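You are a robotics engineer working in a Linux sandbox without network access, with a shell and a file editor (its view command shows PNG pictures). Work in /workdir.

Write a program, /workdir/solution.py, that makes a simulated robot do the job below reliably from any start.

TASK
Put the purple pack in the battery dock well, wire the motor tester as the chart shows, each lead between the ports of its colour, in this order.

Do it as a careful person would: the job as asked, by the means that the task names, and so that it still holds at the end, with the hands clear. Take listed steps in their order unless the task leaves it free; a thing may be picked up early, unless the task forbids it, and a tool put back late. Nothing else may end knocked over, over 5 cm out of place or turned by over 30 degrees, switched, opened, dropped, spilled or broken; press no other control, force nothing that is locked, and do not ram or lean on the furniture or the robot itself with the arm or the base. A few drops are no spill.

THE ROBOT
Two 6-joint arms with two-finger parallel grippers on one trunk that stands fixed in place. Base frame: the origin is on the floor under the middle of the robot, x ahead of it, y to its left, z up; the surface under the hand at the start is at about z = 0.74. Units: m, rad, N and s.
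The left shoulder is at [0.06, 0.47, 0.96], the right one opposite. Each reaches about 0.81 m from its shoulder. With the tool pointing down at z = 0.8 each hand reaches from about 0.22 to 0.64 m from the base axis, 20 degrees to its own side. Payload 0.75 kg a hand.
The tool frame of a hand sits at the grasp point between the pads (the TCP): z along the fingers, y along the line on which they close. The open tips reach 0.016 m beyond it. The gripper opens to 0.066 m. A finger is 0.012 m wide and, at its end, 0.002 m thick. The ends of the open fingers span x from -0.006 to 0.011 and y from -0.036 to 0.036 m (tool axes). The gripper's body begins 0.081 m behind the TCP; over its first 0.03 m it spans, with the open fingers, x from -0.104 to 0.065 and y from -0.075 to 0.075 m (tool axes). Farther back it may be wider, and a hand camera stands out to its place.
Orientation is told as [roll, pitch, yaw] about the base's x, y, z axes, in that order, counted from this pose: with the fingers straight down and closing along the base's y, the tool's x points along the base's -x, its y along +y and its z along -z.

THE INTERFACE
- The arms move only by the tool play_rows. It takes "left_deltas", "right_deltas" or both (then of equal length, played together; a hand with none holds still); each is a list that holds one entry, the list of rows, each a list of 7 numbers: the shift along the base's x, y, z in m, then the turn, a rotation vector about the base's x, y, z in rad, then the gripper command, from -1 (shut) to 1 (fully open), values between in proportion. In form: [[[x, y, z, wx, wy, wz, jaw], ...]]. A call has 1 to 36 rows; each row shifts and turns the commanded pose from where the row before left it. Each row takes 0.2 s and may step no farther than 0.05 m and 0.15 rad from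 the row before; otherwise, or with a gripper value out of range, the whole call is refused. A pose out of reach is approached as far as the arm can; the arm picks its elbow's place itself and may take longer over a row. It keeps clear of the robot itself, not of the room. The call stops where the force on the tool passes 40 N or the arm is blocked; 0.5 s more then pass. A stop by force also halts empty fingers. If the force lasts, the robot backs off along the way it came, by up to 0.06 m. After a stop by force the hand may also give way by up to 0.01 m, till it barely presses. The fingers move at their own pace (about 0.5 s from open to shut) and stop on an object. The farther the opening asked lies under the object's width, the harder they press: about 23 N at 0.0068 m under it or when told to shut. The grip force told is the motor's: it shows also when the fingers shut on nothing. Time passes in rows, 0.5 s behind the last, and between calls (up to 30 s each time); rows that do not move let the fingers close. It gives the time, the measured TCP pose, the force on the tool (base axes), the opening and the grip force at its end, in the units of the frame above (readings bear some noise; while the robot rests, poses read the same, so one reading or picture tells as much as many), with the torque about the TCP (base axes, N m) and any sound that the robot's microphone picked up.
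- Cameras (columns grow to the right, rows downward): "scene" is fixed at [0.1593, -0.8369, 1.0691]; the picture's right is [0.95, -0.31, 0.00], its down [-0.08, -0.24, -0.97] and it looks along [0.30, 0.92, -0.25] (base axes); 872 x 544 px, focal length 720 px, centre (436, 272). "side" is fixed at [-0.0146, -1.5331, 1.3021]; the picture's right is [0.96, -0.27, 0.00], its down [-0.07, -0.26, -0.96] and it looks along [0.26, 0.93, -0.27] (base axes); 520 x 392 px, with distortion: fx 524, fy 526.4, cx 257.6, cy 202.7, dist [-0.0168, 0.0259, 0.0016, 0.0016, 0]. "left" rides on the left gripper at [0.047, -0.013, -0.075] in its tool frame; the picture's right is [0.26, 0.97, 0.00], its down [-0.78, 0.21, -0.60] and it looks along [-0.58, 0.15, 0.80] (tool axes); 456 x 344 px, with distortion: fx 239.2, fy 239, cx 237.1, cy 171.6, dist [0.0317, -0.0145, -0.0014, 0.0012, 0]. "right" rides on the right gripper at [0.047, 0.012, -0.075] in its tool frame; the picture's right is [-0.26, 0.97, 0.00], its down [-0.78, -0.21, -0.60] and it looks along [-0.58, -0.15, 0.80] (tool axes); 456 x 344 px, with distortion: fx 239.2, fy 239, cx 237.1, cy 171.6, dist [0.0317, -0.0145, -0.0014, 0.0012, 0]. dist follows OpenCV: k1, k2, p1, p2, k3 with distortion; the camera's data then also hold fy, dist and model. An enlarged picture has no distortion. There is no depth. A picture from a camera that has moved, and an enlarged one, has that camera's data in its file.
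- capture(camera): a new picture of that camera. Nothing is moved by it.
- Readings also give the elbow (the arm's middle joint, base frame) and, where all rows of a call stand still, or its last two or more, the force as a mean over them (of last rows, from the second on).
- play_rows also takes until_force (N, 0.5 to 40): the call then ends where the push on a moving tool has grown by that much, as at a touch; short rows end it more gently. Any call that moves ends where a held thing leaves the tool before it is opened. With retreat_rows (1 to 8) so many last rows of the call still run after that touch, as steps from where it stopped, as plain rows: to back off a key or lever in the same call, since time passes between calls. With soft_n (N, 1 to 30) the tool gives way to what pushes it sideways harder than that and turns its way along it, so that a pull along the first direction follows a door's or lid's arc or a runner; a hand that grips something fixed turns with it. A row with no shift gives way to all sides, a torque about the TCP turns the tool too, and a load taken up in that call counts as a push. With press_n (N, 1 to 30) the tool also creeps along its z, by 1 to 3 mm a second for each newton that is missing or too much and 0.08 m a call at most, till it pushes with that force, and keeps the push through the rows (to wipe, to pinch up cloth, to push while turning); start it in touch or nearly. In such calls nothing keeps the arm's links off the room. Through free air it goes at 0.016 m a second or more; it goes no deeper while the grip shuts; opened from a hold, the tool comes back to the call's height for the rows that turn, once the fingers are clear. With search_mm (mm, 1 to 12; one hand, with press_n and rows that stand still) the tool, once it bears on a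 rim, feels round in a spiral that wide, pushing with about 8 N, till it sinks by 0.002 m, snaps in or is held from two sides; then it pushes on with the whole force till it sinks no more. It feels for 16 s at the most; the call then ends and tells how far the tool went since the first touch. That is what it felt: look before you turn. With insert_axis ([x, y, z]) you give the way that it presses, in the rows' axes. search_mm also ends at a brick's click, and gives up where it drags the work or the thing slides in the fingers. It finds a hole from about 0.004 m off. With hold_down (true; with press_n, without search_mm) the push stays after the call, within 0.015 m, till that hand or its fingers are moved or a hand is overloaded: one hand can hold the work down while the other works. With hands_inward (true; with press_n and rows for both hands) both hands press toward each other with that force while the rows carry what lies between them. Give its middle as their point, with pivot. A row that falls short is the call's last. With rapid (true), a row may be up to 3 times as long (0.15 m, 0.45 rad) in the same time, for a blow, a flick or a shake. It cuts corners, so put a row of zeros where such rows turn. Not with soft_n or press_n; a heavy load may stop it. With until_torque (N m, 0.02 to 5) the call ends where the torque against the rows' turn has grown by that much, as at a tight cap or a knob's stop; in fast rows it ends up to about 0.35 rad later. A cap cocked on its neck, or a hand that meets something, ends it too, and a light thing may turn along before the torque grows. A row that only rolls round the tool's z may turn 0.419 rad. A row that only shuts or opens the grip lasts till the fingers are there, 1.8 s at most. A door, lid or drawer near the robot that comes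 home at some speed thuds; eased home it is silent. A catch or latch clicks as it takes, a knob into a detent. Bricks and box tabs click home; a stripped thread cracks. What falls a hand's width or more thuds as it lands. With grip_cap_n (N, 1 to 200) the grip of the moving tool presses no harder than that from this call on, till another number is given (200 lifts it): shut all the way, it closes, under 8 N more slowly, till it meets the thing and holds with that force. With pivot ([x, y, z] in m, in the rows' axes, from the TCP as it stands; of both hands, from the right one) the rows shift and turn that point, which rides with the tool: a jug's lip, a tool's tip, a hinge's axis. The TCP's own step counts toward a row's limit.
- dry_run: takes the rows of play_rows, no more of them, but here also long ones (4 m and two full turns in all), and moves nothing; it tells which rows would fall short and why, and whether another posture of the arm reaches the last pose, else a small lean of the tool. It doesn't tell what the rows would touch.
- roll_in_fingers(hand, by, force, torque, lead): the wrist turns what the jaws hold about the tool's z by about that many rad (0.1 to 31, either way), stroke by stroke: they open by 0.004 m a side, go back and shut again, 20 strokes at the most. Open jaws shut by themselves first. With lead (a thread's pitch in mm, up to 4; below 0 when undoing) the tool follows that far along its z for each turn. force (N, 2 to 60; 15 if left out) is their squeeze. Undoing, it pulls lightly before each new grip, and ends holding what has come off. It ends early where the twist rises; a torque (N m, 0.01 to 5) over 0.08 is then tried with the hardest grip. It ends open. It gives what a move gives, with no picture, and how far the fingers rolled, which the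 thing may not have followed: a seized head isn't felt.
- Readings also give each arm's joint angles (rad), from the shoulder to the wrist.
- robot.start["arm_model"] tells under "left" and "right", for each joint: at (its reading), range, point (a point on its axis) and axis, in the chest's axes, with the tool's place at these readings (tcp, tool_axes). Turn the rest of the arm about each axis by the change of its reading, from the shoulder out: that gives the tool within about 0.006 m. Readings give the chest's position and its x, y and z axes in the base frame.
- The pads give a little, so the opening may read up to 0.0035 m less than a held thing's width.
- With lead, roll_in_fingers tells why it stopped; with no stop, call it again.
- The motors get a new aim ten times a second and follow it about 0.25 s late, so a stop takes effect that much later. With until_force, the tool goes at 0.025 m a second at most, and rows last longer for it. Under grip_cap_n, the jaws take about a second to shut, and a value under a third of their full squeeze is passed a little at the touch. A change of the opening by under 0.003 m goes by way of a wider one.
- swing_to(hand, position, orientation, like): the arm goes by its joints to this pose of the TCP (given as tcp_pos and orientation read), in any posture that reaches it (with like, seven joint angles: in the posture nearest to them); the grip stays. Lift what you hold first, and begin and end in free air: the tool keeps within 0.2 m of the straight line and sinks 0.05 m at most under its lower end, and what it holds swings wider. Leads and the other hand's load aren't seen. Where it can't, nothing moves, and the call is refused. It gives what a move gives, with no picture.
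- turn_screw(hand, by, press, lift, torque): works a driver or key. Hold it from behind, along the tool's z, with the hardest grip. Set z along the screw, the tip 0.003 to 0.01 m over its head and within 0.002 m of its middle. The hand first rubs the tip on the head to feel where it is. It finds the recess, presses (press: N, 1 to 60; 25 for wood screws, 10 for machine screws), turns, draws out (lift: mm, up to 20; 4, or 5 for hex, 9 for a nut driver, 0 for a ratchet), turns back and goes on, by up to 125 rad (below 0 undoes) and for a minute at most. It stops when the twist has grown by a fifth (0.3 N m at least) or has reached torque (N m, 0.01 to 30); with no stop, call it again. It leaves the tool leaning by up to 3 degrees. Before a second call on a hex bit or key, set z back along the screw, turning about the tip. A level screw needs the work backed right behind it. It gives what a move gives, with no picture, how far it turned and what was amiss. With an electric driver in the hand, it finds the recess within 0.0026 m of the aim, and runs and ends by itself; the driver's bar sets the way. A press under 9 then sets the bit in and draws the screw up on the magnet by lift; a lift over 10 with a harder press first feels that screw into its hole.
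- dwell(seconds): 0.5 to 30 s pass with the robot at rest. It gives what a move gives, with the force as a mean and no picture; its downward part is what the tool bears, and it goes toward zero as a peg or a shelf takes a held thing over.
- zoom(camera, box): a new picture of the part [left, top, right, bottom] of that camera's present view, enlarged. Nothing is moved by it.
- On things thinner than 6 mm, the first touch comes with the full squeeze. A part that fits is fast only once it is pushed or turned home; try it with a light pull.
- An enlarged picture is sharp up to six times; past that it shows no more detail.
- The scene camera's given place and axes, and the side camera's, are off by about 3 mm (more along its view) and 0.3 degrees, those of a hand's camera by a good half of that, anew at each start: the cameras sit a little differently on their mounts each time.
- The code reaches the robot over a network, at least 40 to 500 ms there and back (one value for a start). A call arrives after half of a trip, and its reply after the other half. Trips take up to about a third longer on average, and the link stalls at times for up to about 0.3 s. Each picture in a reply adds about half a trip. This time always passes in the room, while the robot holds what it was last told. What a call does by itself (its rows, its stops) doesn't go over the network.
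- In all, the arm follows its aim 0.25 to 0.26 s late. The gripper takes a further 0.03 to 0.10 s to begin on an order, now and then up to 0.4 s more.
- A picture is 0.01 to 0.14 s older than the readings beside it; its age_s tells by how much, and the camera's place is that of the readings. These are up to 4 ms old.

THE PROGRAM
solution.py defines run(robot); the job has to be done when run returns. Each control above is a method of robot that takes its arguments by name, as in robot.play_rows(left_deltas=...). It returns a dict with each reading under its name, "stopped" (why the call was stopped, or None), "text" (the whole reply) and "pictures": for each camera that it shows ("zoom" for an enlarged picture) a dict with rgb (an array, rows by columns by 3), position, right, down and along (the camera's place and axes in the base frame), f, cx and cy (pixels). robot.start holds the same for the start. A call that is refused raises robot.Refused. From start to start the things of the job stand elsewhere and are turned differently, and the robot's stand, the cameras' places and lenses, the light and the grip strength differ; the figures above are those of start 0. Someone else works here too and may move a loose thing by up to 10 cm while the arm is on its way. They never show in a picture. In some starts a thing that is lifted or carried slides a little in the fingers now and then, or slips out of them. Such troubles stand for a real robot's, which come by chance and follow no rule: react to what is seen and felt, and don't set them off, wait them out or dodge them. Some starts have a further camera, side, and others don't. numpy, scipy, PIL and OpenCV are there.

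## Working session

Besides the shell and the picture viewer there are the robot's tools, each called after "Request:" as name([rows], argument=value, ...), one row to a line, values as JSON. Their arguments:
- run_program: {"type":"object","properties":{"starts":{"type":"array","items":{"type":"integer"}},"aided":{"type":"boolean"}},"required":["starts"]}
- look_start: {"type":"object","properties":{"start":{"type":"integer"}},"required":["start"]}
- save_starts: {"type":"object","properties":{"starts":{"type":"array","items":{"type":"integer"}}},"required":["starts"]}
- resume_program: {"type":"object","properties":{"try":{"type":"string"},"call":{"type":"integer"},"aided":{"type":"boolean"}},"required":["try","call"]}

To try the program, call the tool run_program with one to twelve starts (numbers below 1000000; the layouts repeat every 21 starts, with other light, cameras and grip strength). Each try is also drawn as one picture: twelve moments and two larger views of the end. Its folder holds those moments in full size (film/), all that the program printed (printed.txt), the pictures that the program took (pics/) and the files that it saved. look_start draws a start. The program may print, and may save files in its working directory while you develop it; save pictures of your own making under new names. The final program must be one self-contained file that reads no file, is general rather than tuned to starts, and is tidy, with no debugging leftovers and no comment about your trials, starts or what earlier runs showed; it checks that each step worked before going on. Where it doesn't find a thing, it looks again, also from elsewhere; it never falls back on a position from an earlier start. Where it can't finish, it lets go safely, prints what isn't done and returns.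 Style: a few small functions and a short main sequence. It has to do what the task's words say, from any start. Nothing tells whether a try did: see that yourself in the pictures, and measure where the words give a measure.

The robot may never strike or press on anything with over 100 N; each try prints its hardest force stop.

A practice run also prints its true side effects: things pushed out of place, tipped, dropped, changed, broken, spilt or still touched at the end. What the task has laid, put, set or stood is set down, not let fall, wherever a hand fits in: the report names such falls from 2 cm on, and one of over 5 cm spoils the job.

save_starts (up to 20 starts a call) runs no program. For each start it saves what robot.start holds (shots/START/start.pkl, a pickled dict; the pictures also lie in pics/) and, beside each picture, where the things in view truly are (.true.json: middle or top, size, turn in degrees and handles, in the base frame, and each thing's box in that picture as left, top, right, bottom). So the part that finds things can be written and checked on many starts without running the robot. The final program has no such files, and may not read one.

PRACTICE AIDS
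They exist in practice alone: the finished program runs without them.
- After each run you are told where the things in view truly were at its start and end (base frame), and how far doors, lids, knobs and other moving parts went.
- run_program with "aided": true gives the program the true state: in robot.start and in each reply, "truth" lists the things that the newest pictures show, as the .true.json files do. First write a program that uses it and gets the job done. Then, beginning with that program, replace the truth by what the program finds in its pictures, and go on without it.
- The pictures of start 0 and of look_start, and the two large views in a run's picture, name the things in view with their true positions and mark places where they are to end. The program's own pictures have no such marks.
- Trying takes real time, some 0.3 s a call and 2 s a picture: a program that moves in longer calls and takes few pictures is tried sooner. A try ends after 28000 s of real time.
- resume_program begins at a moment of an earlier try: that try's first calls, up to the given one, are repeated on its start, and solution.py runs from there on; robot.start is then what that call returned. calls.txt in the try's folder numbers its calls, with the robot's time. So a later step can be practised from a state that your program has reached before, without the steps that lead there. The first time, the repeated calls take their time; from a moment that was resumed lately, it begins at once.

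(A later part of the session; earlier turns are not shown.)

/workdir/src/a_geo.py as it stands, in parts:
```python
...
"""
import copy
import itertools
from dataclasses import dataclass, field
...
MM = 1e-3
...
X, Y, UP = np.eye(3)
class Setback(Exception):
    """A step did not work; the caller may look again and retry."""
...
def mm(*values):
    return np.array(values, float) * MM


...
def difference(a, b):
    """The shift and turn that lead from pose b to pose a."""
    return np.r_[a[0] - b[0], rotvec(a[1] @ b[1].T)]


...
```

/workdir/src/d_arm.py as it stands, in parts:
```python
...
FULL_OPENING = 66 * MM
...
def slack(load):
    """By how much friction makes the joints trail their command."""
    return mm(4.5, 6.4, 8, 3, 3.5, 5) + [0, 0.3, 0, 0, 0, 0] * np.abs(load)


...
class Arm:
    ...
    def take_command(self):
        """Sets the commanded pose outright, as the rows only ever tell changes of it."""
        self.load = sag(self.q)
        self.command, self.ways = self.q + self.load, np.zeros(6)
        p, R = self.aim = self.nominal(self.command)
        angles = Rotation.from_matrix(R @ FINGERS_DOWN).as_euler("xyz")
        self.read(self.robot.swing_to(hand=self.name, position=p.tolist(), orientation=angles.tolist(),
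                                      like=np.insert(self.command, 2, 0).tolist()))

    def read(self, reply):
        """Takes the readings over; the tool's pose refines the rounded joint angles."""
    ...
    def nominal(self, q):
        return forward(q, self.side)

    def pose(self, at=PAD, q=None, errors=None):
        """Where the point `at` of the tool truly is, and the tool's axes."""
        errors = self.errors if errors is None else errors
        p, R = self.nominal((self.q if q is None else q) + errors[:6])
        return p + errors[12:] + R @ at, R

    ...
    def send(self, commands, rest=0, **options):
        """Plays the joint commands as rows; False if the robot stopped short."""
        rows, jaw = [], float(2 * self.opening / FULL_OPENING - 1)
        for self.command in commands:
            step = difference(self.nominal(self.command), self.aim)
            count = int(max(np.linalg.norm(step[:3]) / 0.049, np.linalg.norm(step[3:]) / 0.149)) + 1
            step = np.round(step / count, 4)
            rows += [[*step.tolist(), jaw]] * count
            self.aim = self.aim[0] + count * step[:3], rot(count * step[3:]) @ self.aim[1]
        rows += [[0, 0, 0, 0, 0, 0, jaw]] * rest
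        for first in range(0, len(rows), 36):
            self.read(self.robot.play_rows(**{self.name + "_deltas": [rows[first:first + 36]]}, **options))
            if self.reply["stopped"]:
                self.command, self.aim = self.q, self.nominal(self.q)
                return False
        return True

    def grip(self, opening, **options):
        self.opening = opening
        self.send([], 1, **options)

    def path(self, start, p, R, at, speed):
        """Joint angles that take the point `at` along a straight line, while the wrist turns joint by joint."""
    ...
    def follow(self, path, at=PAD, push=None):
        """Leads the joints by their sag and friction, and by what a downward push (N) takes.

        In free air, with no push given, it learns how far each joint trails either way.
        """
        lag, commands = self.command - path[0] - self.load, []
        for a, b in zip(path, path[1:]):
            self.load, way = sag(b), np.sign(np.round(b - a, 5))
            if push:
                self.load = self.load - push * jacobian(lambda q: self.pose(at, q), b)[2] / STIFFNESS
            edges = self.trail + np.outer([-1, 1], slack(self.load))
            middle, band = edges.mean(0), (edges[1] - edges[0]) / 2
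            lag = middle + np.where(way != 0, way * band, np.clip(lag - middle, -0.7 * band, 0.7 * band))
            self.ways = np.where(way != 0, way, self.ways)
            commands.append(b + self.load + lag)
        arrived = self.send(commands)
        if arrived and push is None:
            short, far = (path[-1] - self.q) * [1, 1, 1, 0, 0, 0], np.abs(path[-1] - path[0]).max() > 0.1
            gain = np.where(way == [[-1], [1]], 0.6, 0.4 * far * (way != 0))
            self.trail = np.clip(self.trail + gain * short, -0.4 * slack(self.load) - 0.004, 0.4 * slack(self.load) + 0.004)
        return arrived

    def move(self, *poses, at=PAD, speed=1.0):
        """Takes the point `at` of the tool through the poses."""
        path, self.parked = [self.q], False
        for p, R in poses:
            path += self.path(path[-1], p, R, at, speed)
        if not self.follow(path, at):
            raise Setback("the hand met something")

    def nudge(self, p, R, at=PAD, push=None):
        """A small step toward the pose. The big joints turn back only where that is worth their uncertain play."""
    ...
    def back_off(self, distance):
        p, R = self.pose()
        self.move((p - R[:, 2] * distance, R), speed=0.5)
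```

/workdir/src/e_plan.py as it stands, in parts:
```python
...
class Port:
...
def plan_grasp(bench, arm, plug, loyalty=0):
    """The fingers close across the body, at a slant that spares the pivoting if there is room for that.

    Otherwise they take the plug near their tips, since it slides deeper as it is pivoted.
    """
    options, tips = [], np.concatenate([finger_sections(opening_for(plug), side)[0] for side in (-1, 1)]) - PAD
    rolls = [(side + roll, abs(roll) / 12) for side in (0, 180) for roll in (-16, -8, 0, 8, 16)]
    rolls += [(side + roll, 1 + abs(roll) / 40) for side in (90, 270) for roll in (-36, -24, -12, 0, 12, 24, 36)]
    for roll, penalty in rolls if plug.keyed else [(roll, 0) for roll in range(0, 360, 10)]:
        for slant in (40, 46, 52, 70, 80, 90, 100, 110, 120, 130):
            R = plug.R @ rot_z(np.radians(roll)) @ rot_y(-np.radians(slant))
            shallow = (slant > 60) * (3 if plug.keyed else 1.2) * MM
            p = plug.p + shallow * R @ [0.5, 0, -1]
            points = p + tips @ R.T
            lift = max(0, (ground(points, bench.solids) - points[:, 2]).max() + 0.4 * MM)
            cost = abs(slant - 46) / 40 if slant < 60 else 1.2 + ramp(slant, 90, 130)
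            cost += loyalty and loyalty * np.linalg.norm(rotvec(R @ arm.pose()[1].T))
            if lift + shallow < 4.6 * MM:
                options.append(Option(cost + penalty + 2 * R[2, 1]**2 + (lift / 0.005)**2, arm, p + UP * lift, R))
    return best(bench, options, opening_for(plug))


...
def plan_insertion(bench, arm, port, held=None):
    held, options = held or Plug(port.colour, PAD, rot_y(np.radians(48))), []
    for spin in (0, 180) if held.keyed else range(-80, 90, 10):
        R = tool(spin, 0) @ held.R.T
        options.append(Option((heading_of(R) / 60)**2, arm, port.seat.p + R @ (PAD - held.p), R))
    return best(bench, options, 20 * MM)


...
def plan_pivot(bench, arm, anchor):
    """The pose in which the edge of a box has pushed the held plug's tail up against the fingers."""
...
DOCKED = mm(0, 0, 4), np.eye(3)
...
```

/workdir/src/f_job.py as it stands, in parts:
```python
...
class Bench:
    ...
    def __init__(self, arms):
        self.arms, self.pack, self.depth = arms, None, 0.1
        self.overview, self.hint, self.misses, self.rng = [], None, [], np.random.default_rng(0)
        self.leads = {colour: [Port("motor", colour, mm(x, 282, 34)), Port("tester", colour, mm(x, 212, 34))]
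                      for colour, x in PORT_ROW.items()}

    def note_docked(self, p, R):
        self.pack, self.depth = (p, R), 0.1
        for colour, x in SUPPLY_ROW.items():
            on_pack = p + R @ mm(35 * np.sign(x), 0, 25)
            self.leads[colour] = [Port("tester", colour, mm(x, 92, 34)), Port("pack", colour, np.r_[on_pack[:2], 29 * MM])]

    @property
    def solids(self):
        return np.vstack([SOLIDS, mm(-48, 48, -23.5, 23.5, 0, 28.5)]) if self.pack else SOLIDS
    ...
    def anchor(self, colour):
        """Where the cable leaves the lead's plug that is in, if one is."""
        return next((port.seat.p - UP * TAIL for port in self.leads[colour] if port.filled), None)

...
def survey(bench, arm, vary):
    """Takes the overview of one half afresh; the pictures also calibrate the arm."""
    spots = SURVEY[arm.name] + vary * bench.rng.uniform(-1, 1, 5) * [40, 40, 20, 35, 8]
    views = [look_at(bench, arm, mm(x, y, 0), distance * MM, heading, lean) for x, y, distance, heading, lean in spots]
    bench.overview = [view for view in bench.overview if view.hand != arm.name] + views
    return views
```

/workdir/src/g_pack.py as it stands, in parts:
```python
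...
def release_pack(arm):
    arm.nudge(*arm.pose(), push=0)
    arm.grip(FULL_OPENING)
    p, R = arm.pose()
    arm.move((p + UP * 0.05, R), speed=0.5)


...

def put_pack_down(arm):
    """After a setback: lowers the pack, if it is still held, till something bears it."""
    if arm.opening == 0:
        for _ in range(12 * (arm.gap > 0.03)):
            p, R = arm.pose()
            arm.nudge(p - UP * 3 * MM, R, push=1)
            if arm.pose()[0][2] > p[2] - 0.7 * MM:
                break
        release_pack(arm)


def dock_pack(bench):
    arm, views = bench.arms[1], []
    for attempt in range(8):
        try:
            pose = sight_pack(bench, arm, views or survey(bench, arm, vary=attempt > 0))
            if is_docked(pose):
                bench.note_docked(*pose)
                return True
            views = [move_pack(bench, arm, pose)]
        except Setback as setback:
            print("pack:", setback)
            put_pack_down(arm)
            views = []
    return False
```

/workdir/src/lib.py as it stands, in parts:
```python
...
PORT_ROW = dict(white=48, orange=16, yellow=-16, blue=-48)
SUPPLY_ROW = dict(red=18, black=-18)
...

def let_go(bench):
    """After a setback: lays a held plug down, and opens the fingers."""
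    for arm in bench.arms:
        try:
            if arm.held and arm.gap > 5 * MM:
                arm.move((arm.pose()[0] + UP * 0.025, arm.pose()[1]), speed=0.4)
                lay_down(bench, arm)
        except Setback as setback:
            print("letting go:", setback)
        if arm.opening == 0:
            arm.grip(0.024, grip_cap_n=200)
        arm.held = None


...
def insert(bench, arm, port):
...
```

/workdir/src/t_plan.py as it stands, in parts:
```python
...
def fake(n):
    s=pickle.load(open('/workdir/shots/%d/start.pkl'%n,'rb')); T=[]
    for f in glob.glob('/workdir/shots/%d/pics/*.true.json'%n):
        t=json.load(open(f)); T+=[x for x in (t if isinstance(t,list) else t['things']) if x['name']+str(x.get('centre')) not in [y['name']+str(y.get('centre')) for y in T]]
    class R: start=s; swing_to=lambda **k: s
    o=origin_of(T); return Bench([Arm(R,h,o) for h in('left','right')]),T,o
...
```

View /workdir/v/a.png

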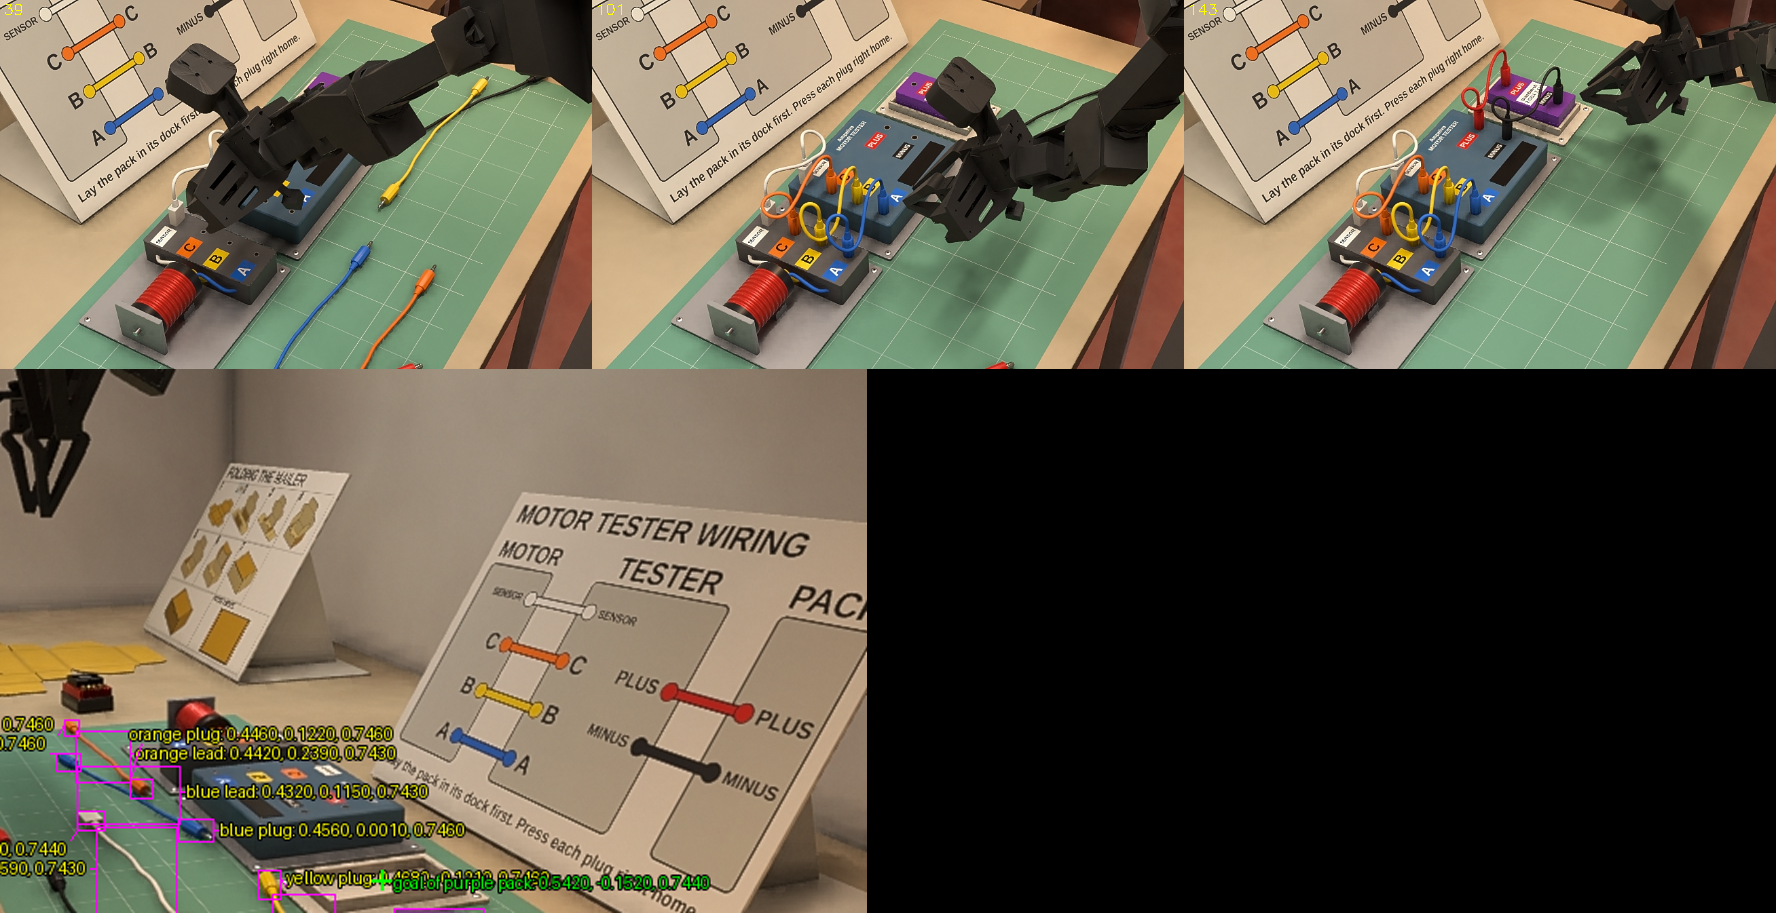

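```bash
cd /workdir/src; cp -r /workdir/src /workdir/dev/old20; python3 - <<'E'
def sub(f,a,b):
    s=open(f).read(); assert s.count(a)==1,(f,a,s.count(a)); open(f,'w').write(s.replace(a,b))
f='d_arm.py'
sub(f,'''        self.read(self.robot.swing_to(hand=self.name, position=p.tolist(), orientation=angles.tolist(),
                                      like=np.insert(self.command, 2, 0).tolist()))
''','''        with contextlib.suppress(self.robot.Refused):
            self.read(self.robot.swing_to(hand=self.name, position=p.tolist(), orientation=angles.tolist(),
                                          like=np.insert(self.command, 2, 0).tolist()))
''')
sub('a_geo.py','import copy\n','import contextlib\nimport copy\n')
sub(f,'''            if self.reply["stopped"]:
                self.command, self.aim = self.q, self.nominal(self.q)
                return False
        return True
''','''            stop = self.reply["stopped"]
            if stop:
                self.take_command()
                raise Setback(stop)
''')
sub(f,'''"""Plays the joint commands as rows; False if the robot stopped short."""''','''"""Plays the joint commands as rows."""''')
sub(f,'''        arrived = self.send(commands)
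        if arrived and push is None:
''','''        self.send(commands)
        if push is None:
''')
sub(f,'''            self.trail = np.clip(self.trail + gain * short, -0.4 * slack(self.load) - 0.004, 0.4 * slack(self.load) + 0.004)
        return arrived
''','''            limit = 0.4 * slack(self.load) + 0.004
            self.trail = np.clip(self.trail + gain * short, -limit, limit)
''')
sub(f,'''        if not self.follow(path, at):
            raise Setback("the hand met something")
''','''        self.follow(path, at)
        if np.linalg.norm(difference(self.nominal(self.q), self.nominal(path[-1])) * np.repeat([1, 0.25], 3)) > 0.018:
            self.take_command()
''')
sub(f,'''        self.move((p - R[:, 2] * distance, R), speed=0.5)
''','''        self.move((p - R[:, 2] * distance, R), speed=0.5)

    def lift(self, height):
        p, R = self.pose()
        self.move((p + UP * height, R), speed=0.5)

    def touch_down(self):
        """Lowers the hand till something bears it."""
        for _ in range(45):
            p, R = self.pose()
            self.nudge(p - UP * 5 * MM, R, push=1)
            if self.pose()[0][2] > p[2] - MM:
                break
        self.nudge(*self.pose(), push=0)
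''')
f='f_job.py'
sub(f,'''        self.arms, self.pack, self.depth = arms, None, 0.1
        self.overview, self.hint, self.misses, self.rng = [], None, [], np.random.default_rng(0)
        self.leads = {colour: [Port("motor", colour, mm(x, 282, 34)), Port("tester", colour, mm(x, 212, 34))]
                      for colour, x in PORT_ROW.items()}

    def note_docked(self, p, R):
        self.pack, self.depth = (p, R), 0.1
        for colour, x in SUPPLY_ROW.items():
            on_pack = p + R @ mm(35 * np.sign(x), 0, 25)
            self.leads[colour] = [Port("tester", colour, mm(x, 92, 34)), Port("pack", colour, np.r_[on_pack[:2], 29 * MM])]
''','''        self.arms, self.pack, self.depth = arms, None, 0.1
        self.overview, self.hint, self.misses, self.rng = [], None, [], np.random.default_rng(0)
        self.leads = {colour: [Port("motor", colour, mm(x, 282, 34)), Port("tester", colour, mm(x, 212, 34))]
                      for colour, x in PORT_ROW.items()}
        self.leads["white"].reverse()
        for colour, x in SUPPLY_ROW.items():
            self.leads[colour] = [Port("tester", colour, mm(x, 92, 34)), Port("pack", colour, mm(35 * np.sign(x), 0, 29))]

    def note_docked(self, p, R):
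        self.pack, self.depth = (p, R), 0.1
        for colour, x in SUPPLY_ROW.items():
            self.leads[colour][1].p[:2] = (p + R @ mm(35 * np.sign(x), 0, 25))[:2]
''')
sub(f,'''    bench.overview = [view for view in bench.overview if view.hand != arm.name] + views
''','''    if sum(view.located for view in views) < 2:
        raise Setback("the bench cannot be made out")
    bench.overview = [view for view in bench.overview if view.hand != arm.name] + views
''')
f='g_pack.py'
sub(f,'''    arm.grip(FULL_OPENING)
    p, R = arm.pose()
    arm.move((p + UP * 0.05, R), speed=0.5)
''','''    arm.grip(FULL_OPENING)
    arm.lift(0.05)
''')
s=open(f).read(); a=s.index('def put_pack_down'); b=s.index('def dock_pack'); open(f,'w').write(s[:a]+s[b:])
sub(f,'''            put_pack_down(arm)
''','''            let_go(bench)
''')
sub('e_plan.py','''            p = plug.p + shallow * R @ [0.5, 0, -1]
''','''            p = plug.p - shallow * R[:, 2]
''')
sub('e_plan.py','''(3 if plug.keyed else 1.2) * MM''','''(2.5 if plug.keyed else 1.2) * MM''')
E
cat > t_tmp.py <<'E'
from t_plan import *
seen=set()
for n in range(20):
    b,T,o=fake(n)
    if tuple(o.round(2)) in seen: continue
    seen.add(tuple(o.round(2))); b.note_docked(*DOCKED); s='%d %s'%(n,o[:2].round(2))
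    for c,ports in b.leads.items():
        a=min(b.arms,key=lambda arm: sum(plan_insertion(b,arm,p).cost for p in ports)); x=plan_pivot(b,a,None); ports[0].filled=True; y=plan_pivot(b,a,b.anchor(c)); ports[1].filled=True
        s+=' | %s %s '%(c[:2],a.name[0])+' '.join('%.1f(%d,%d)'%(z.cost,z.p[1]*1e3,z.p[2]*1e3) for z in (x,y))
    print(s)
E
sed -i 's/class R: start=s; swing_to=lambda \*\*k: s/class R: start=s; swing_to=lambda **k: s; Refused=KeyError/' t_plan.py; python3 t_tmp.py
```

```text
0 [ 0.54 -0.15] | wh l 0.0(200,28) 0.0(200,28) | or l 0.0(200,28) 0.0(295,28) | ye l 0.0(200,28) 0.0(200,28) | bl l 0.0(200,28) 0.0(200,28) | re r 0.0(100,28) 0.0(100,28) | bl r 0.0(100,28) 0.0(100,28)
1 [ 0.54 -0.1 ] | wh l 0.0(160,28) 0.0(200,28) | or l 0.0(160,28) 0.0(295,28) | ye l 0.0(160,28) 0.0(200,28) | bl l 0.0(160,28) 0.0(180,28) | re r 0.8(100,29) 0.8(100,29) | bl r 0.9(100,29) 0.9(100,29)
3 [ 0.49 -0.1 ] | wh l 0.0(120,28) 0.0(200,28) | or l 0.0(120,28) 0.0(295,28) | ye l 0.0(120,28) 0.0(200,28) | bl l 0.0(120,28) 0.0(180,28) | re r 0.0(100,28) 0.0(100,28) | bl r 0.0(100,28) 0.0(100,28)
4 [ 0.49 -0.15] | wh l 0.0(160,28) 0.0(200,28) | or l 0.0(160,28) 0.0(295,28) | ye l 0.0(160,28) 0.0(200,28) | bl l 0.0(160,28) 0.0(180,28) | re r 0.0(100,28) 0.0(100,28) | bl r 0.0(100,28) 0.0(100,28)
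7 [ 0.54 -0.05] | wh l 0.0(100,28) 0.0(200,28) | or l 0.0(100,28) 0.0(295,28) | ye l 0.0(100,28) 0.0(200,28) | bl l 0.0(100,28) 0.0(180,28) | re r 1.1(0,23) 1.1(0,23) | bl l 0.0(100,28) 0.0(100,28)
8 [ 0.54 -0.  ] | wh l 0.0(100,28) 0.0(200,28) | or l 0.0(100,28) 0.0(295,28) | ye l 0.0(100,28) 0.0(200,28) | bl l 0.0(100,28) 0.0(180,28) | re l 0.0(100,28) 0.0(100,28) | bl l 0.0(100,28) 0.0(100,28)
14 [ 0.49 -0.  ] | wh l 0.0(100,28) 0.0(200,28) | or l 0.0(100,28) 0.0(295,28) | ye l 0.0(100,28) 0.0(200,28) | bl l 0.0(100,28) 0.0(180,28) | re l 0.0(100,28) 0.0(100,28) | bl l 0.0(100,28) 0.0(100,28)
17 [ 0.49 -0.2 ] | wh l 0.0(295,28) 0.1(200,28) | or l 0.0(295,28) 0.0(295,28) | ye l 0.0(295,28) 0.0(295,28) | bl l 0.0(295,28) 0.1(200,28) | re r 0.0(100,28) 0.0(100,28) | bl r 0.0(100,28) 0.0(100,28)
18 [ 0.49 -0.05] | wh l 0.0(100,28) 0.0(200,28) | or l 0.0(100,28) 0.0(295,28) | ye l 0.0(100,28) 0.0(200,28) | bl l 0.0(100,28) 0.0(180,28) | re r 0.9(100,27) 0.9(100,27) | bl l 0.0(100,28) 0.0(100,28)
```

Request:
save_starts(starts=[100,101,102,103,104,105,106,107,108,109,110,111,112,113,114,115,116,117,118,119])

```text
shots/100: start.pkl, pics/000_scene.true.json, pics/000_right.true.json, pics/000_left.true.json, pics/000_side.true.json
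shots/101: start.pkl, pics/000_scene.true.json, pics/000_right.true.json, pics/000_left.true.json, pics/000_side.true.json
shots/102: start.pkl, pics/000_scene.true.json, pics/000_right.true.json, pics/000_left.true.json, pics/000_side.true.json
shots/103: start.pkl, pics/000_scene.true.json, pics/000_right.true.json, pics/000_left.true.json, pics/000_side.true.json
shots/104: start.pkl, pics/000_scene.true.json, pics/000_right.true.json, pics/000_left.true.json, pics/000_side.true.json
shots/105: start.pkl, pics/000_scene.true.json, pics/000_right.true.json, pics/000_left.true.json, pics/000_side.true.json
shots/106: start.pkl, pics/000_scene.true.json, pics/000_right.true.json, pics/000_left.true.json, pics/000_side.true.json
shots/107: start.pkl, pics/000_scene.true.json, pics/000_right.true.json, pics/000_left.true.json, pics/000_side.true.json
shots/108: start.pkl, pics/000_scene.true.json, pics/000_right.true.json, pics/000_left.true.json, pics/000_side.true.json
shots/109: start.pkl, pics/000_scene.true.json, pics/000_right.true.json, pics/000_left.true.json, pics/000_side.true.json
shots/110: start.pkl, pics/000_scene.true.json, pics/000_right.true.json, pics/000_left.true.json, pics/000_side.true.json
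shots/111: start.pkl, pics/000_scene.true.json, pics/000_right.true.json, pics/000_left.true.json, pics/000_side.true.json
shots/112: start.pkl, pics/000_scene.true.json, pics/000_right.true.json, pics/000_left.true.json, pics/000_side.true.json
shots/113: start.pkl, pics/000_scene.true.json, pics/000_right.true.json, pics/000_left.true.json, pics/000_side.true.json
shots/114: start.pkl, pics/000_scene.true.json, pics/000_right.true.json, pics/000_left.true.json, pics/000_side.true.json
shots/115: start.pkl, pics/000_scene.true.json, pics/000_right.true.json, pics/000_left.true.json, pics/000_side.true.json
shots/116: start.pkl, pics/000_scene.true.json, pics/000_right.true.json, pics/000_left.true.json, pics/000_side.true.json
shots/117: start.pkl, pics/000_scene.true.json, pics/000_right.true.json, pics/000_left.true.json, pics/000_side.true.json
shots/118: start.pkl, pics/000_scene.true.json, pics/000_right.true.json, pics/000_left.true.json, pics/000_side.true.json
shots/119: start.pkl, pics/000_scene.true.json, pics/000_right.true.json, pics/000_left.true.json, pics/000_side.true.json
```

```bash
cd /workdir/src; wc -l *.py; cat a_geo.py b_bench.py
```

```text
   108 a_geo.py
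   234 b_bench.py
   322 c_plug.py
   234 d_arm.py
   187 e_plan.py
   112 f_job.py
    96 g_pack.py
   302 h_leads.py
  1595 lib.py
    19 see.py
    19 t_find.py
    25 t_fric.py
    17 t_fric2.py
    13 t_held.py
     5 t_lag.py
     8 t_lag2.py
    12 t_pack.py
    10 t_piv.py
    23 t_plan.py
    11 t_quant.py
     5 t_quant2.py
    34 t_quant3.py
    29 t_shape.py
    10 t_tmp.py
    21 t_white.py
    39 tools.py
    10 x1.py
     3 x2.py
    15 x3.py
     8 x4.py
     6 x5.py
     1 x6.py
    12 x7.py
   109 z_dev.py
  3654 total
"""Lays the battery pack in its dock and wires the motor tester.

Everything is worked out in the bench frame: its origin is the middle of the dock
on the table, and its axes are those of the robot's base. The hand cameras are
located against a model of the bench, which also calibrates the arms as they go.
"""
import contextlib
import copy
import itertools
from dataclasses import dataclass, field

import cv2
import numpy as np
from scipy.spatial.transform import Rotation

MM = 1e-3
TABLE = 0.74
X, Y, UP = np.eye(3)


class Setback(Exception):
    """A step did not work; the caller may look again and retry."""


# ---------------------------------------------------------------- geometry

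def mm(*values):
    return np.array(values, float) * MM


def ramp(x, low, high):
    return np.clip((x - low) / (high - low), 0, 1)


def unit(v):
    return v / (np.linalg.norm(v, axis=-1, keepdims=True) + 1e-12)


def rot(vector):
    return Rotation.from_rotvec(vector).as_matrix()


def rotvec(R):
    return Rotation.from_matrix(R).as_rotvec()


def rot_y(a):
    c, s = np.cos(a), np.sin(a)
    return np.array([[c, 0, s], [0, 1.0, 0], [-s, 0, c]])


def rot_z(a):
    c, s = np.cos(a), np.sin(a)
    return np.array([[c, -s, 0], [s, c, 0], [0, 0, 1.0]])


FINGERS_DOWN = np.diag([-1.0, 1, -1])


def tool(heading, lean, roll=0):
    """Tool axes, from degrees. The camera faces the heading; leaning points the fingers that way."""
    return Rotation.from_euler("xyz", [roll, -lean, heading], degrees=True).as_matrix() @ FINGERS_DOWN


def frame(axis, across):
    """Axes with z along `axis` and y as near to `across` as can be."""
    x = unit(np.cross(across, axis))
    return np.stack([x, np.cross(axis, x), axis], -1)


UPPER_ARM, FOREARM, HAND, KINK = 0.30594, 0.3, 0.1997, 0.1974


def shoulder(side):
    return np.array([0.06, -0.47 * side, 0.96])


def forward(q, side):
    """Tool pose in the base frame; side is -1 for the left arm and 1 for the right."""
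    waist = rot_z(side * q[0])
    fore = waist @ rot_y(q[1] + q[2])
    R = fore @ rot_z(side * q[3]) @ rot_y(q[4]) @ rot_z(side * q[5])
    upper = (waist @ rot_y(q[1] + KINK))[:, 2]
    return shoulder(side) + UPPER_ARM * upper + FOREARM * fore[:, 2] + HAND * R[:, 2], R


def inverse(p, R, side):
    """Joint angles for the pose; what lies too far away is approached from the shoulder."""
    wrist = p - HAND * R[:, 2] - shoulder(side)
    d = np.clip(np.linalg.norm(wrist), 0.1, 0.6)
    azimuth, polar = np.arctan2(wrist[1], wrist[0]), np.arccos(unit(wrist)[2])
    upper = polar - np.arccos((UPPER_ARM**2 + d * d - FOREARM**2) / (2 * UPPER_ARM * d))
    fore = polar + np.arccos((FOREARM**2 + d * d - UPPER_ARM**2) / (2 * FOREARM * d))
    W = (rot_z(azimuth) @ rot_y(fore)).T @ R
    return np.array([side * azimuth, upper - KINK, fore - upper + KINK, side * np.arctan2(W[1, 2], W[0, 2]),
                     np.arccos(np.clip(W[2, 2], -1, 1)), side * np.arctan2(W[2, 1], -W[2, 0])])


def difference(a, b):
    """The shift and turn that lead from pose b to pose a."""
    return np.r_[a[0] - b[0], rotvec(a[1] @ b[1].T)]


def jacobian(pose_of, x):
    here = pose_of(x)
    return np.array([difference(pose_of(x + step), here) for step in np.eye(len(x)) * 1e-6]).T / 1e-6


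# ---------------------------------------------------------------- the bench

PAINT = dict(mat=(100, 135, 105), table=(195, 160, 118), tester=(78, 93, 102), motor=(103, 91, 83),
             dock=(224, 195, 162), ring=(165, 152, 140), purple=(150, 58, 165), white=(250, 240, 220),
             orange=(243, 118, 35), yellow=(237, 195, 39), blue=(46, 92, 170), red=(205, 40, 30),
             black=(32, 26, 22), shade=(70, 30, 80))
TOP = 34 * MM
PORT_ROW = dict(white=48, orange=16, yellow=-16, blue=-48)
SUPPLY_ROW = dict(red=18, black=-18)
MAT = mm(-261.9, 92.8, -177.6, 521.9)
WORKTOP = mm(-294, 140, -250, 700)
SOLIDS = mm((-63, 63, 78, 229, 0, 33.5), (-63, 63, 268, 322, 0, 33.5), (-25, 25, 322, 405, 0, 48),
            (-75, 75, 66, 241, 0, 3.5), (-75, 75, 256, 419, 0, 3.5), (-66, 66, -41, 41, 0, 3.5),
            (-54, 54, -29, 29, 0, 16))


def edge(a, b, left, right, count, ridge=False):
    """Model rows along a level edge (mm): place, direction, colour step from right to left, ridge flag."""
    a, b = mm(*a), mm(*b)
    step = np.log(np.add(PAINT[left], 25.0) / np.add(PAINT[right], 25.0))
    return [[*(a + (b - a) * t), *unit(b - a), *step, ridge] for t in (np.arange(count) + 0.5) / count]


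def rectangle(x, y, z, dx, dy, inner, outer, counts, cut=1.5):
    corners = np.array([(x - dx, y - dy, z), (x + dx, y - dy, z), (x + dx, y + dy, z), (x - dx, y + dy, z)])
    rows = []
    for k, (a, b) in enumerate(zip(corners, np.roll(corners, -1, 0))):
        rows += edge(a + cut * unit(b - a), b - cut * unit(b - a), inner, outer, counts[k % 2])
    return rows


def hole(x, y, z, radius):
    rows = []
    for a in np.arange(8) * np.pi / 4:
        rim, tangent = (x, y, z) + radius * rot_z(a)[:, 0], 0.1 * rot_z(a)[:, 1]
        rows += edge(rim - tangent, rim + tangent, "black", "ring", 1)
    return rows


def bench_model():
    """The mat with its grid, the coloured labels with their ports, the display and the dock."""
    rows = rectangle(-84.55, 172.15, 0, 177.35, 349.75, "mat", "table", (24, 48))
    for x in np.arange(-227.27, 80, 50):
        rows += edge((x, -155, 0), (x, 500, 0), "white", "mat", 80, ridge=True)
    for y in np.arange(-147.95, 510, 50):
        rows += edge((-240, y, 0), (70, y, 0), "white", "mat", 40, ridge=True)
    for colour, x in PORT_ROW.items():
        for box, label, port in (("tester", 187.1, 212), ("motor", 307.2, 282)):
            rows += rectangle(x, label, 34, 7.6, 13.1, colour, box, (4, 6))
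            slot = rectangle(x, port, 34, 2.55, 6.4, "black", "ring", (1, 3), 0.5)
            rows += slot if colour == "white" else hole(x, port, 34, 2.05)
    for colour, x in SUPPLY_ROW.items():
        rows += rectangle(x, 118.05, 34, 6.5, 14.05, colour, "tester", (4, 6)) + hole(x, 92, 34, 3.05)
    rows += rectangle(-46, 126.1, 34, 9.9, 38, "black", "tester", (4, 14))
    rows += rectangle(0, 0, 3.4, 66, 40, "dock", "mat", (20, 12), 3)
    return np.array(rows)


BENCH = bench_model()


def hidden(points, eye, solids):
    """Which points lie behind one of the boxes, seen from the eye."""
    sight = eye - points
    sight[np.abs(sight) < 1e-9] = 1e-9
    blocked = np.zeros(len(points), bool)
    for box in solids:
        t = np.stack([(box[0::2] - points) / sight, (box[1::2] - points) / sight])
        enter, leave = t.min(0).max(1), t.max(0).min(1)
        blocked |= (leave > np.maximum(enter, 1e-4)) & (enter < 1)
    return blocked


# ---------------------------------------------------------------- locating a camera

class View:
    """A picture with its camera's pose p, R (columns: right, down, along)."""

    def __init__(self, picture):
        self.rgb, self.f = picture["rgb"], picture["f"]
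        self.centre = np.array([picture["cx"], picture["cy"]]) - 0.5
        self.p = np.array(picture["position"], float)
        self.R = Rotation.from_matrix(np.array([picture[k] for k in ("right", "down", "along")]).T).as_matrix()
        self.smooth = cv2.GaussianBlur(self.rgb.astype(np.float32), (0, 0), 0.8)
        self.log = np.log(self.smooth + 25)
        self.free = np.ones(self.rgb.shape[:2], np.float32)

    def within(self, p, R):
        """The same view, told in the frame that has the pose p, R."""
        other = copy.copy(self)
        other.p, other.R = R.T @ (self.p - p), R.T @ self.R
        return other

    def pixel(self, points):
        q = (points - self.p) @ self.R
        return self.centre + self.f * q[..., :2] / np.maximum(q[..., 2:], 1e-4)

    def ray(self, pixels):
        return np.insert((pixels - self.centre) / self.f, 2, 1, -1) @ self.R.T

    def shows(self, points):
        return sample(self.free, self.pixel(points), cv2.BORDER_CONSTANT) > 0.99

    def gradient(self, points, normals):
        """How many pixels each point moves along its normal in the picture, per metre of shift."""
        depth = (points - self.p) @ self.R[:, 2:]
        off_centre = (normals * (self.pixel(points) - self.centre)).sum(1)
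        return np.c_[normals * self.f, -off_centre] / depth @ self.R.T


def sample(image, pixels, border=cv2.BORDER_REPLICATE):
    flat = np.clip(pixels.reshape(-1, 2), -9, 9999).astype(np.float32)
    grid = np.resize(flat, (len(flat) // 512 + 1, 512, 2))
    values = cv2.remap(image, grid, None, cv2.INTER_LINEAR, borderMode=border)
    return values.reshape(-1, *image.shape[2:])[:len(flat)].reshape(*pixels.shape[:-1], *image.shape[2:])


def across(image, pixels, normals, reach):
    """A function that gives the colour profiles along the normals, shifted by up to four pixels."""
    line = pixels[:, None] + normals[:, None] * np.arange(-reach - 4, reach + 5)[:, None]
    tangent = normals[:, None, ::-1] * [-1, 1]
    profile = sum(sample(image, line + side * tangent) for side in (-1.5, 0, 1.5)) / 3
    return lambda shift: profile[:, 4 + shift:profile.shape[1] - 4 + shift]


def edge_responses(view, model, solids, reach):
    """For each visible model point: the match along its normal, its raw strength and the pose Jacobian."""
    model = model[view.shows(model[:, :3])]
    model = model[~hidden(model[:, :3], view.p, solids)]
    points, direction, step, is_ridge = model[:, :3], model[:, 3:6], model[:, None, 6:9], model[:, 9:] > 0
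    pixels = view.pixel(points)
    normals = unit(view.pixel(points + direction * 1e-4) - pixels)[:, ::-1] * [-1, 1]
    scale = (normals * (view.pixel(points + np.cross(UP, direction) * 1e-4) - pixels)).sum(1) * 10
    normals *= np.sign(scale)[:, None]
    at = across(view.log, pixels, normals, reach)
    along = ((at(1) - at(-1)) * unit(step)).sum(2)
    alike = np.clip((unit(at(2) - at(-2)) * unit(step)).sum(2), 0, 1)
    edges = np.tanh(2.5 * along / np.linalg.norm(step, axis=2)) * alike**4
    width = np.clip(np.round(np.abs(scale) / 2 - 0.2), 0, 2).astype(int)[:, None, None]
    a, b = np.choose(width, [at(2), at(3), at(4)]), np.choose(width, [at(-2), at(-3), at(-4)])
    crest = (at(0) - (a + b) / 2)[..., 0]
    on_mat = np.minimum(a[..., 1] - a[..., 0], b[..., 1] - b[..., 0]) > 0
    ridges = np.tanh(12 * (crest - 0.35 * np.abs(a - b)[..., 0])) * on_mat
    g = view.gradient(points, normals)
    match = np.clip(np.where(is_ridge, ridges, edges), 0, 1)
    return match, np.where(is_ridge, crest, along), -np.c_[g, np.cross(points - view.p, g)], is_ridge


def nearest_peaks(match, raw):
    """The offset in pixels of the best nearby peak of each profile, and its weight."""
    reach = match.shape[1] // 2
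    offsets, rows = np.arange(-reach, reach + 1), np.arange(len(match))
    peaks = match * (raw >= np.roll(raw, 1, 1)) * (raw >= np.roll(raw, -1, 1)) * (np.abs(offsets) < reach)
    j = np.clip((peaks / (1 + (offsets / reach)**2)).argmax(1), 1, 2 * reach - 1)
    a, b, c = raw[rows, j - 1], raw[rows, j], raw[rows, j + 1]
    return offsets[j] + np.clip(0.5 * (a - c) / np.minimum(a - 2 * b + c, -1e-6), -0.5, 0.5), peaks[rows, j]


def robust_step(J, offsets, weights, error, information, reach):
    """The pose step that fits the edge offsets, outliers aside: step, final weights and information."""
    step = np.zeros(J.shape[1])
    for scale in (reach / 2, reach / 4, 0.6):
        w = weights / (1 + ((offsets - J @ step) / scale)**2)**2
        H = (J.T * w) @ J + information
        step = np.linalg.solve(H, J.T @ (w * offsets) - information @ error)
    return step, w, H


def polish_camera(view, model, solids, prior, information):
    for reach in (6, 4, 3, 3):
        match, raw, J, _ = edge_responses(view, model, solids, reach)
        error = difference((view.p, view.R), prior)
        step, w, H = robust_step(J, *nearest_peaks(match, raw), error, information, reach)
        view.p, view.R = view.p + step[:3], rot(step[3:]) @ view.R
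    return w.sum() - error @ information @ error / 2, view.p, view.R, np.linalg.inv(H)


def locate(view, model, solids, covariance, tries=4):
    """Searches the camera pose at which the model's edges fit: score, p, R and covariance."""
    view, rng = copy.copy(view), np.random.default_rng(0)
    prior, spread = (view.p, view.R), np.linalg.cholesky(covariance)
    J = edge_responses(view, model, solids, 1)[2]
    if len(J) < 20:
        return 0, *prior, covariance
    reach = int(np.clip(3 * np.median(np.linalg.norm(J @ spread, axis=1)), 6, 90))
    match, _, J, is_ridge = edge_responses(view, model, solids, reach)
    some = rng.permutation(len(J))[:500]
    match, J = (match * (2 - is_ridge))[some].astype(np.float32), J[some] @ spread

    def score(guesses, blur):
        soft = cv2.GaussianBlur(match, (2 * int(3 * blur) + 1, 1), blur)
        soft = np.pad(soft - soft.mean(1)[:, None], ((0, 0), (1, 1)))
        j = np.clip(np.rint(guesses @ J.T).astype(int) + reach + 1, 0, 2 * reach + 2)
        return soft[np.arange(len(J)), j].sum(-1) * blur - (guesses**2).sum(-1) / 2

    guesses, blur = rng.normal(size=(4000, 6)) * 1.2, max(reach / 14, 1)
    guesses = guesses[np.argsort(-score(guesses, blur))[:24]]
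    for k in range(6):
        guesses, scores = climb(guesses, lambda g: score(g, max(blur * 0.8**(k + 1), 1)), 0.35 * 0.7**k, rng)
    fits, tried = [], []
    for guess in guesses[np.argsort(-scores)]:
        if len(tried) < tries and all(np.abs(J @ (guess - other)).mean() > 3 for other in tried):
            tried.append(guess)
            view.p, view.R = prior[0] + (spread @ guess)[:3], rot((spread @ guess)[3:]) @ prior[1]
            fits.append(polish_camera(view, model, solids, prior, np.linalg.inv(covariance)))
    return max(fits, key=lambda fit: fit[0])


def climb(guesses, score, step, rng, count=60):
    """Moves each guess to the best of its random neighbours."""
    near = guesses[:, None] + rng.normal(size=(len(guesses), count, guesses.shape[1])) * step
    near[:, 0] = guesses
    scores = score(near)
    return near[np.arange(len(near)), scores.argmax(1)], scores.max(1)


def greenness(rgb):
    r, g, b = np.log(rgb.astype(np.float32) + 10).transpose(2, 0, 1)
    return np.clip((g - np.maximum(r, b - 0.05) - 0.02) / 0.08, 0, 1)


def find_bench(picture):
    """The bench frame's origin in the base frame, from a picture that shows the mat, and the fit's score."""
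    view, cell = View(picture), 4 * MM
    floor = np.stack(np.meshgrid(np.arange(0, 0.9, cell), np.arange(-0.7, 0.9, cell), TABLE, indexing="ij"), -1)[:, :, 0]
    green = (sample(greenness(view.rgb), view.pixel(floor)) - 0.15) * view.shows(floor)
    size = np.round((MAT[1::2] - MAT[0::2]) / cell).astype(int)
    cover = cv2.boxFilter(green, -1, (size[1], size[0]), normalize=False, borderType=cv2.BORDER_CONSTANT)
    origin = floor.reshape(-1, 3)[cover.argmax()] - np.r_[(MAT[1::2] + MAT[0::2]) / 2, 0]
    spread = np.diag([0.015, 0.02, 0.004, 0.006, 0.006, 0.006])
    score, eye, _, _ = locate(view.within(origin, np.eye(3)), BENCH, SOLIDS, spread**2, 6)
    return view.p - eye, score
```

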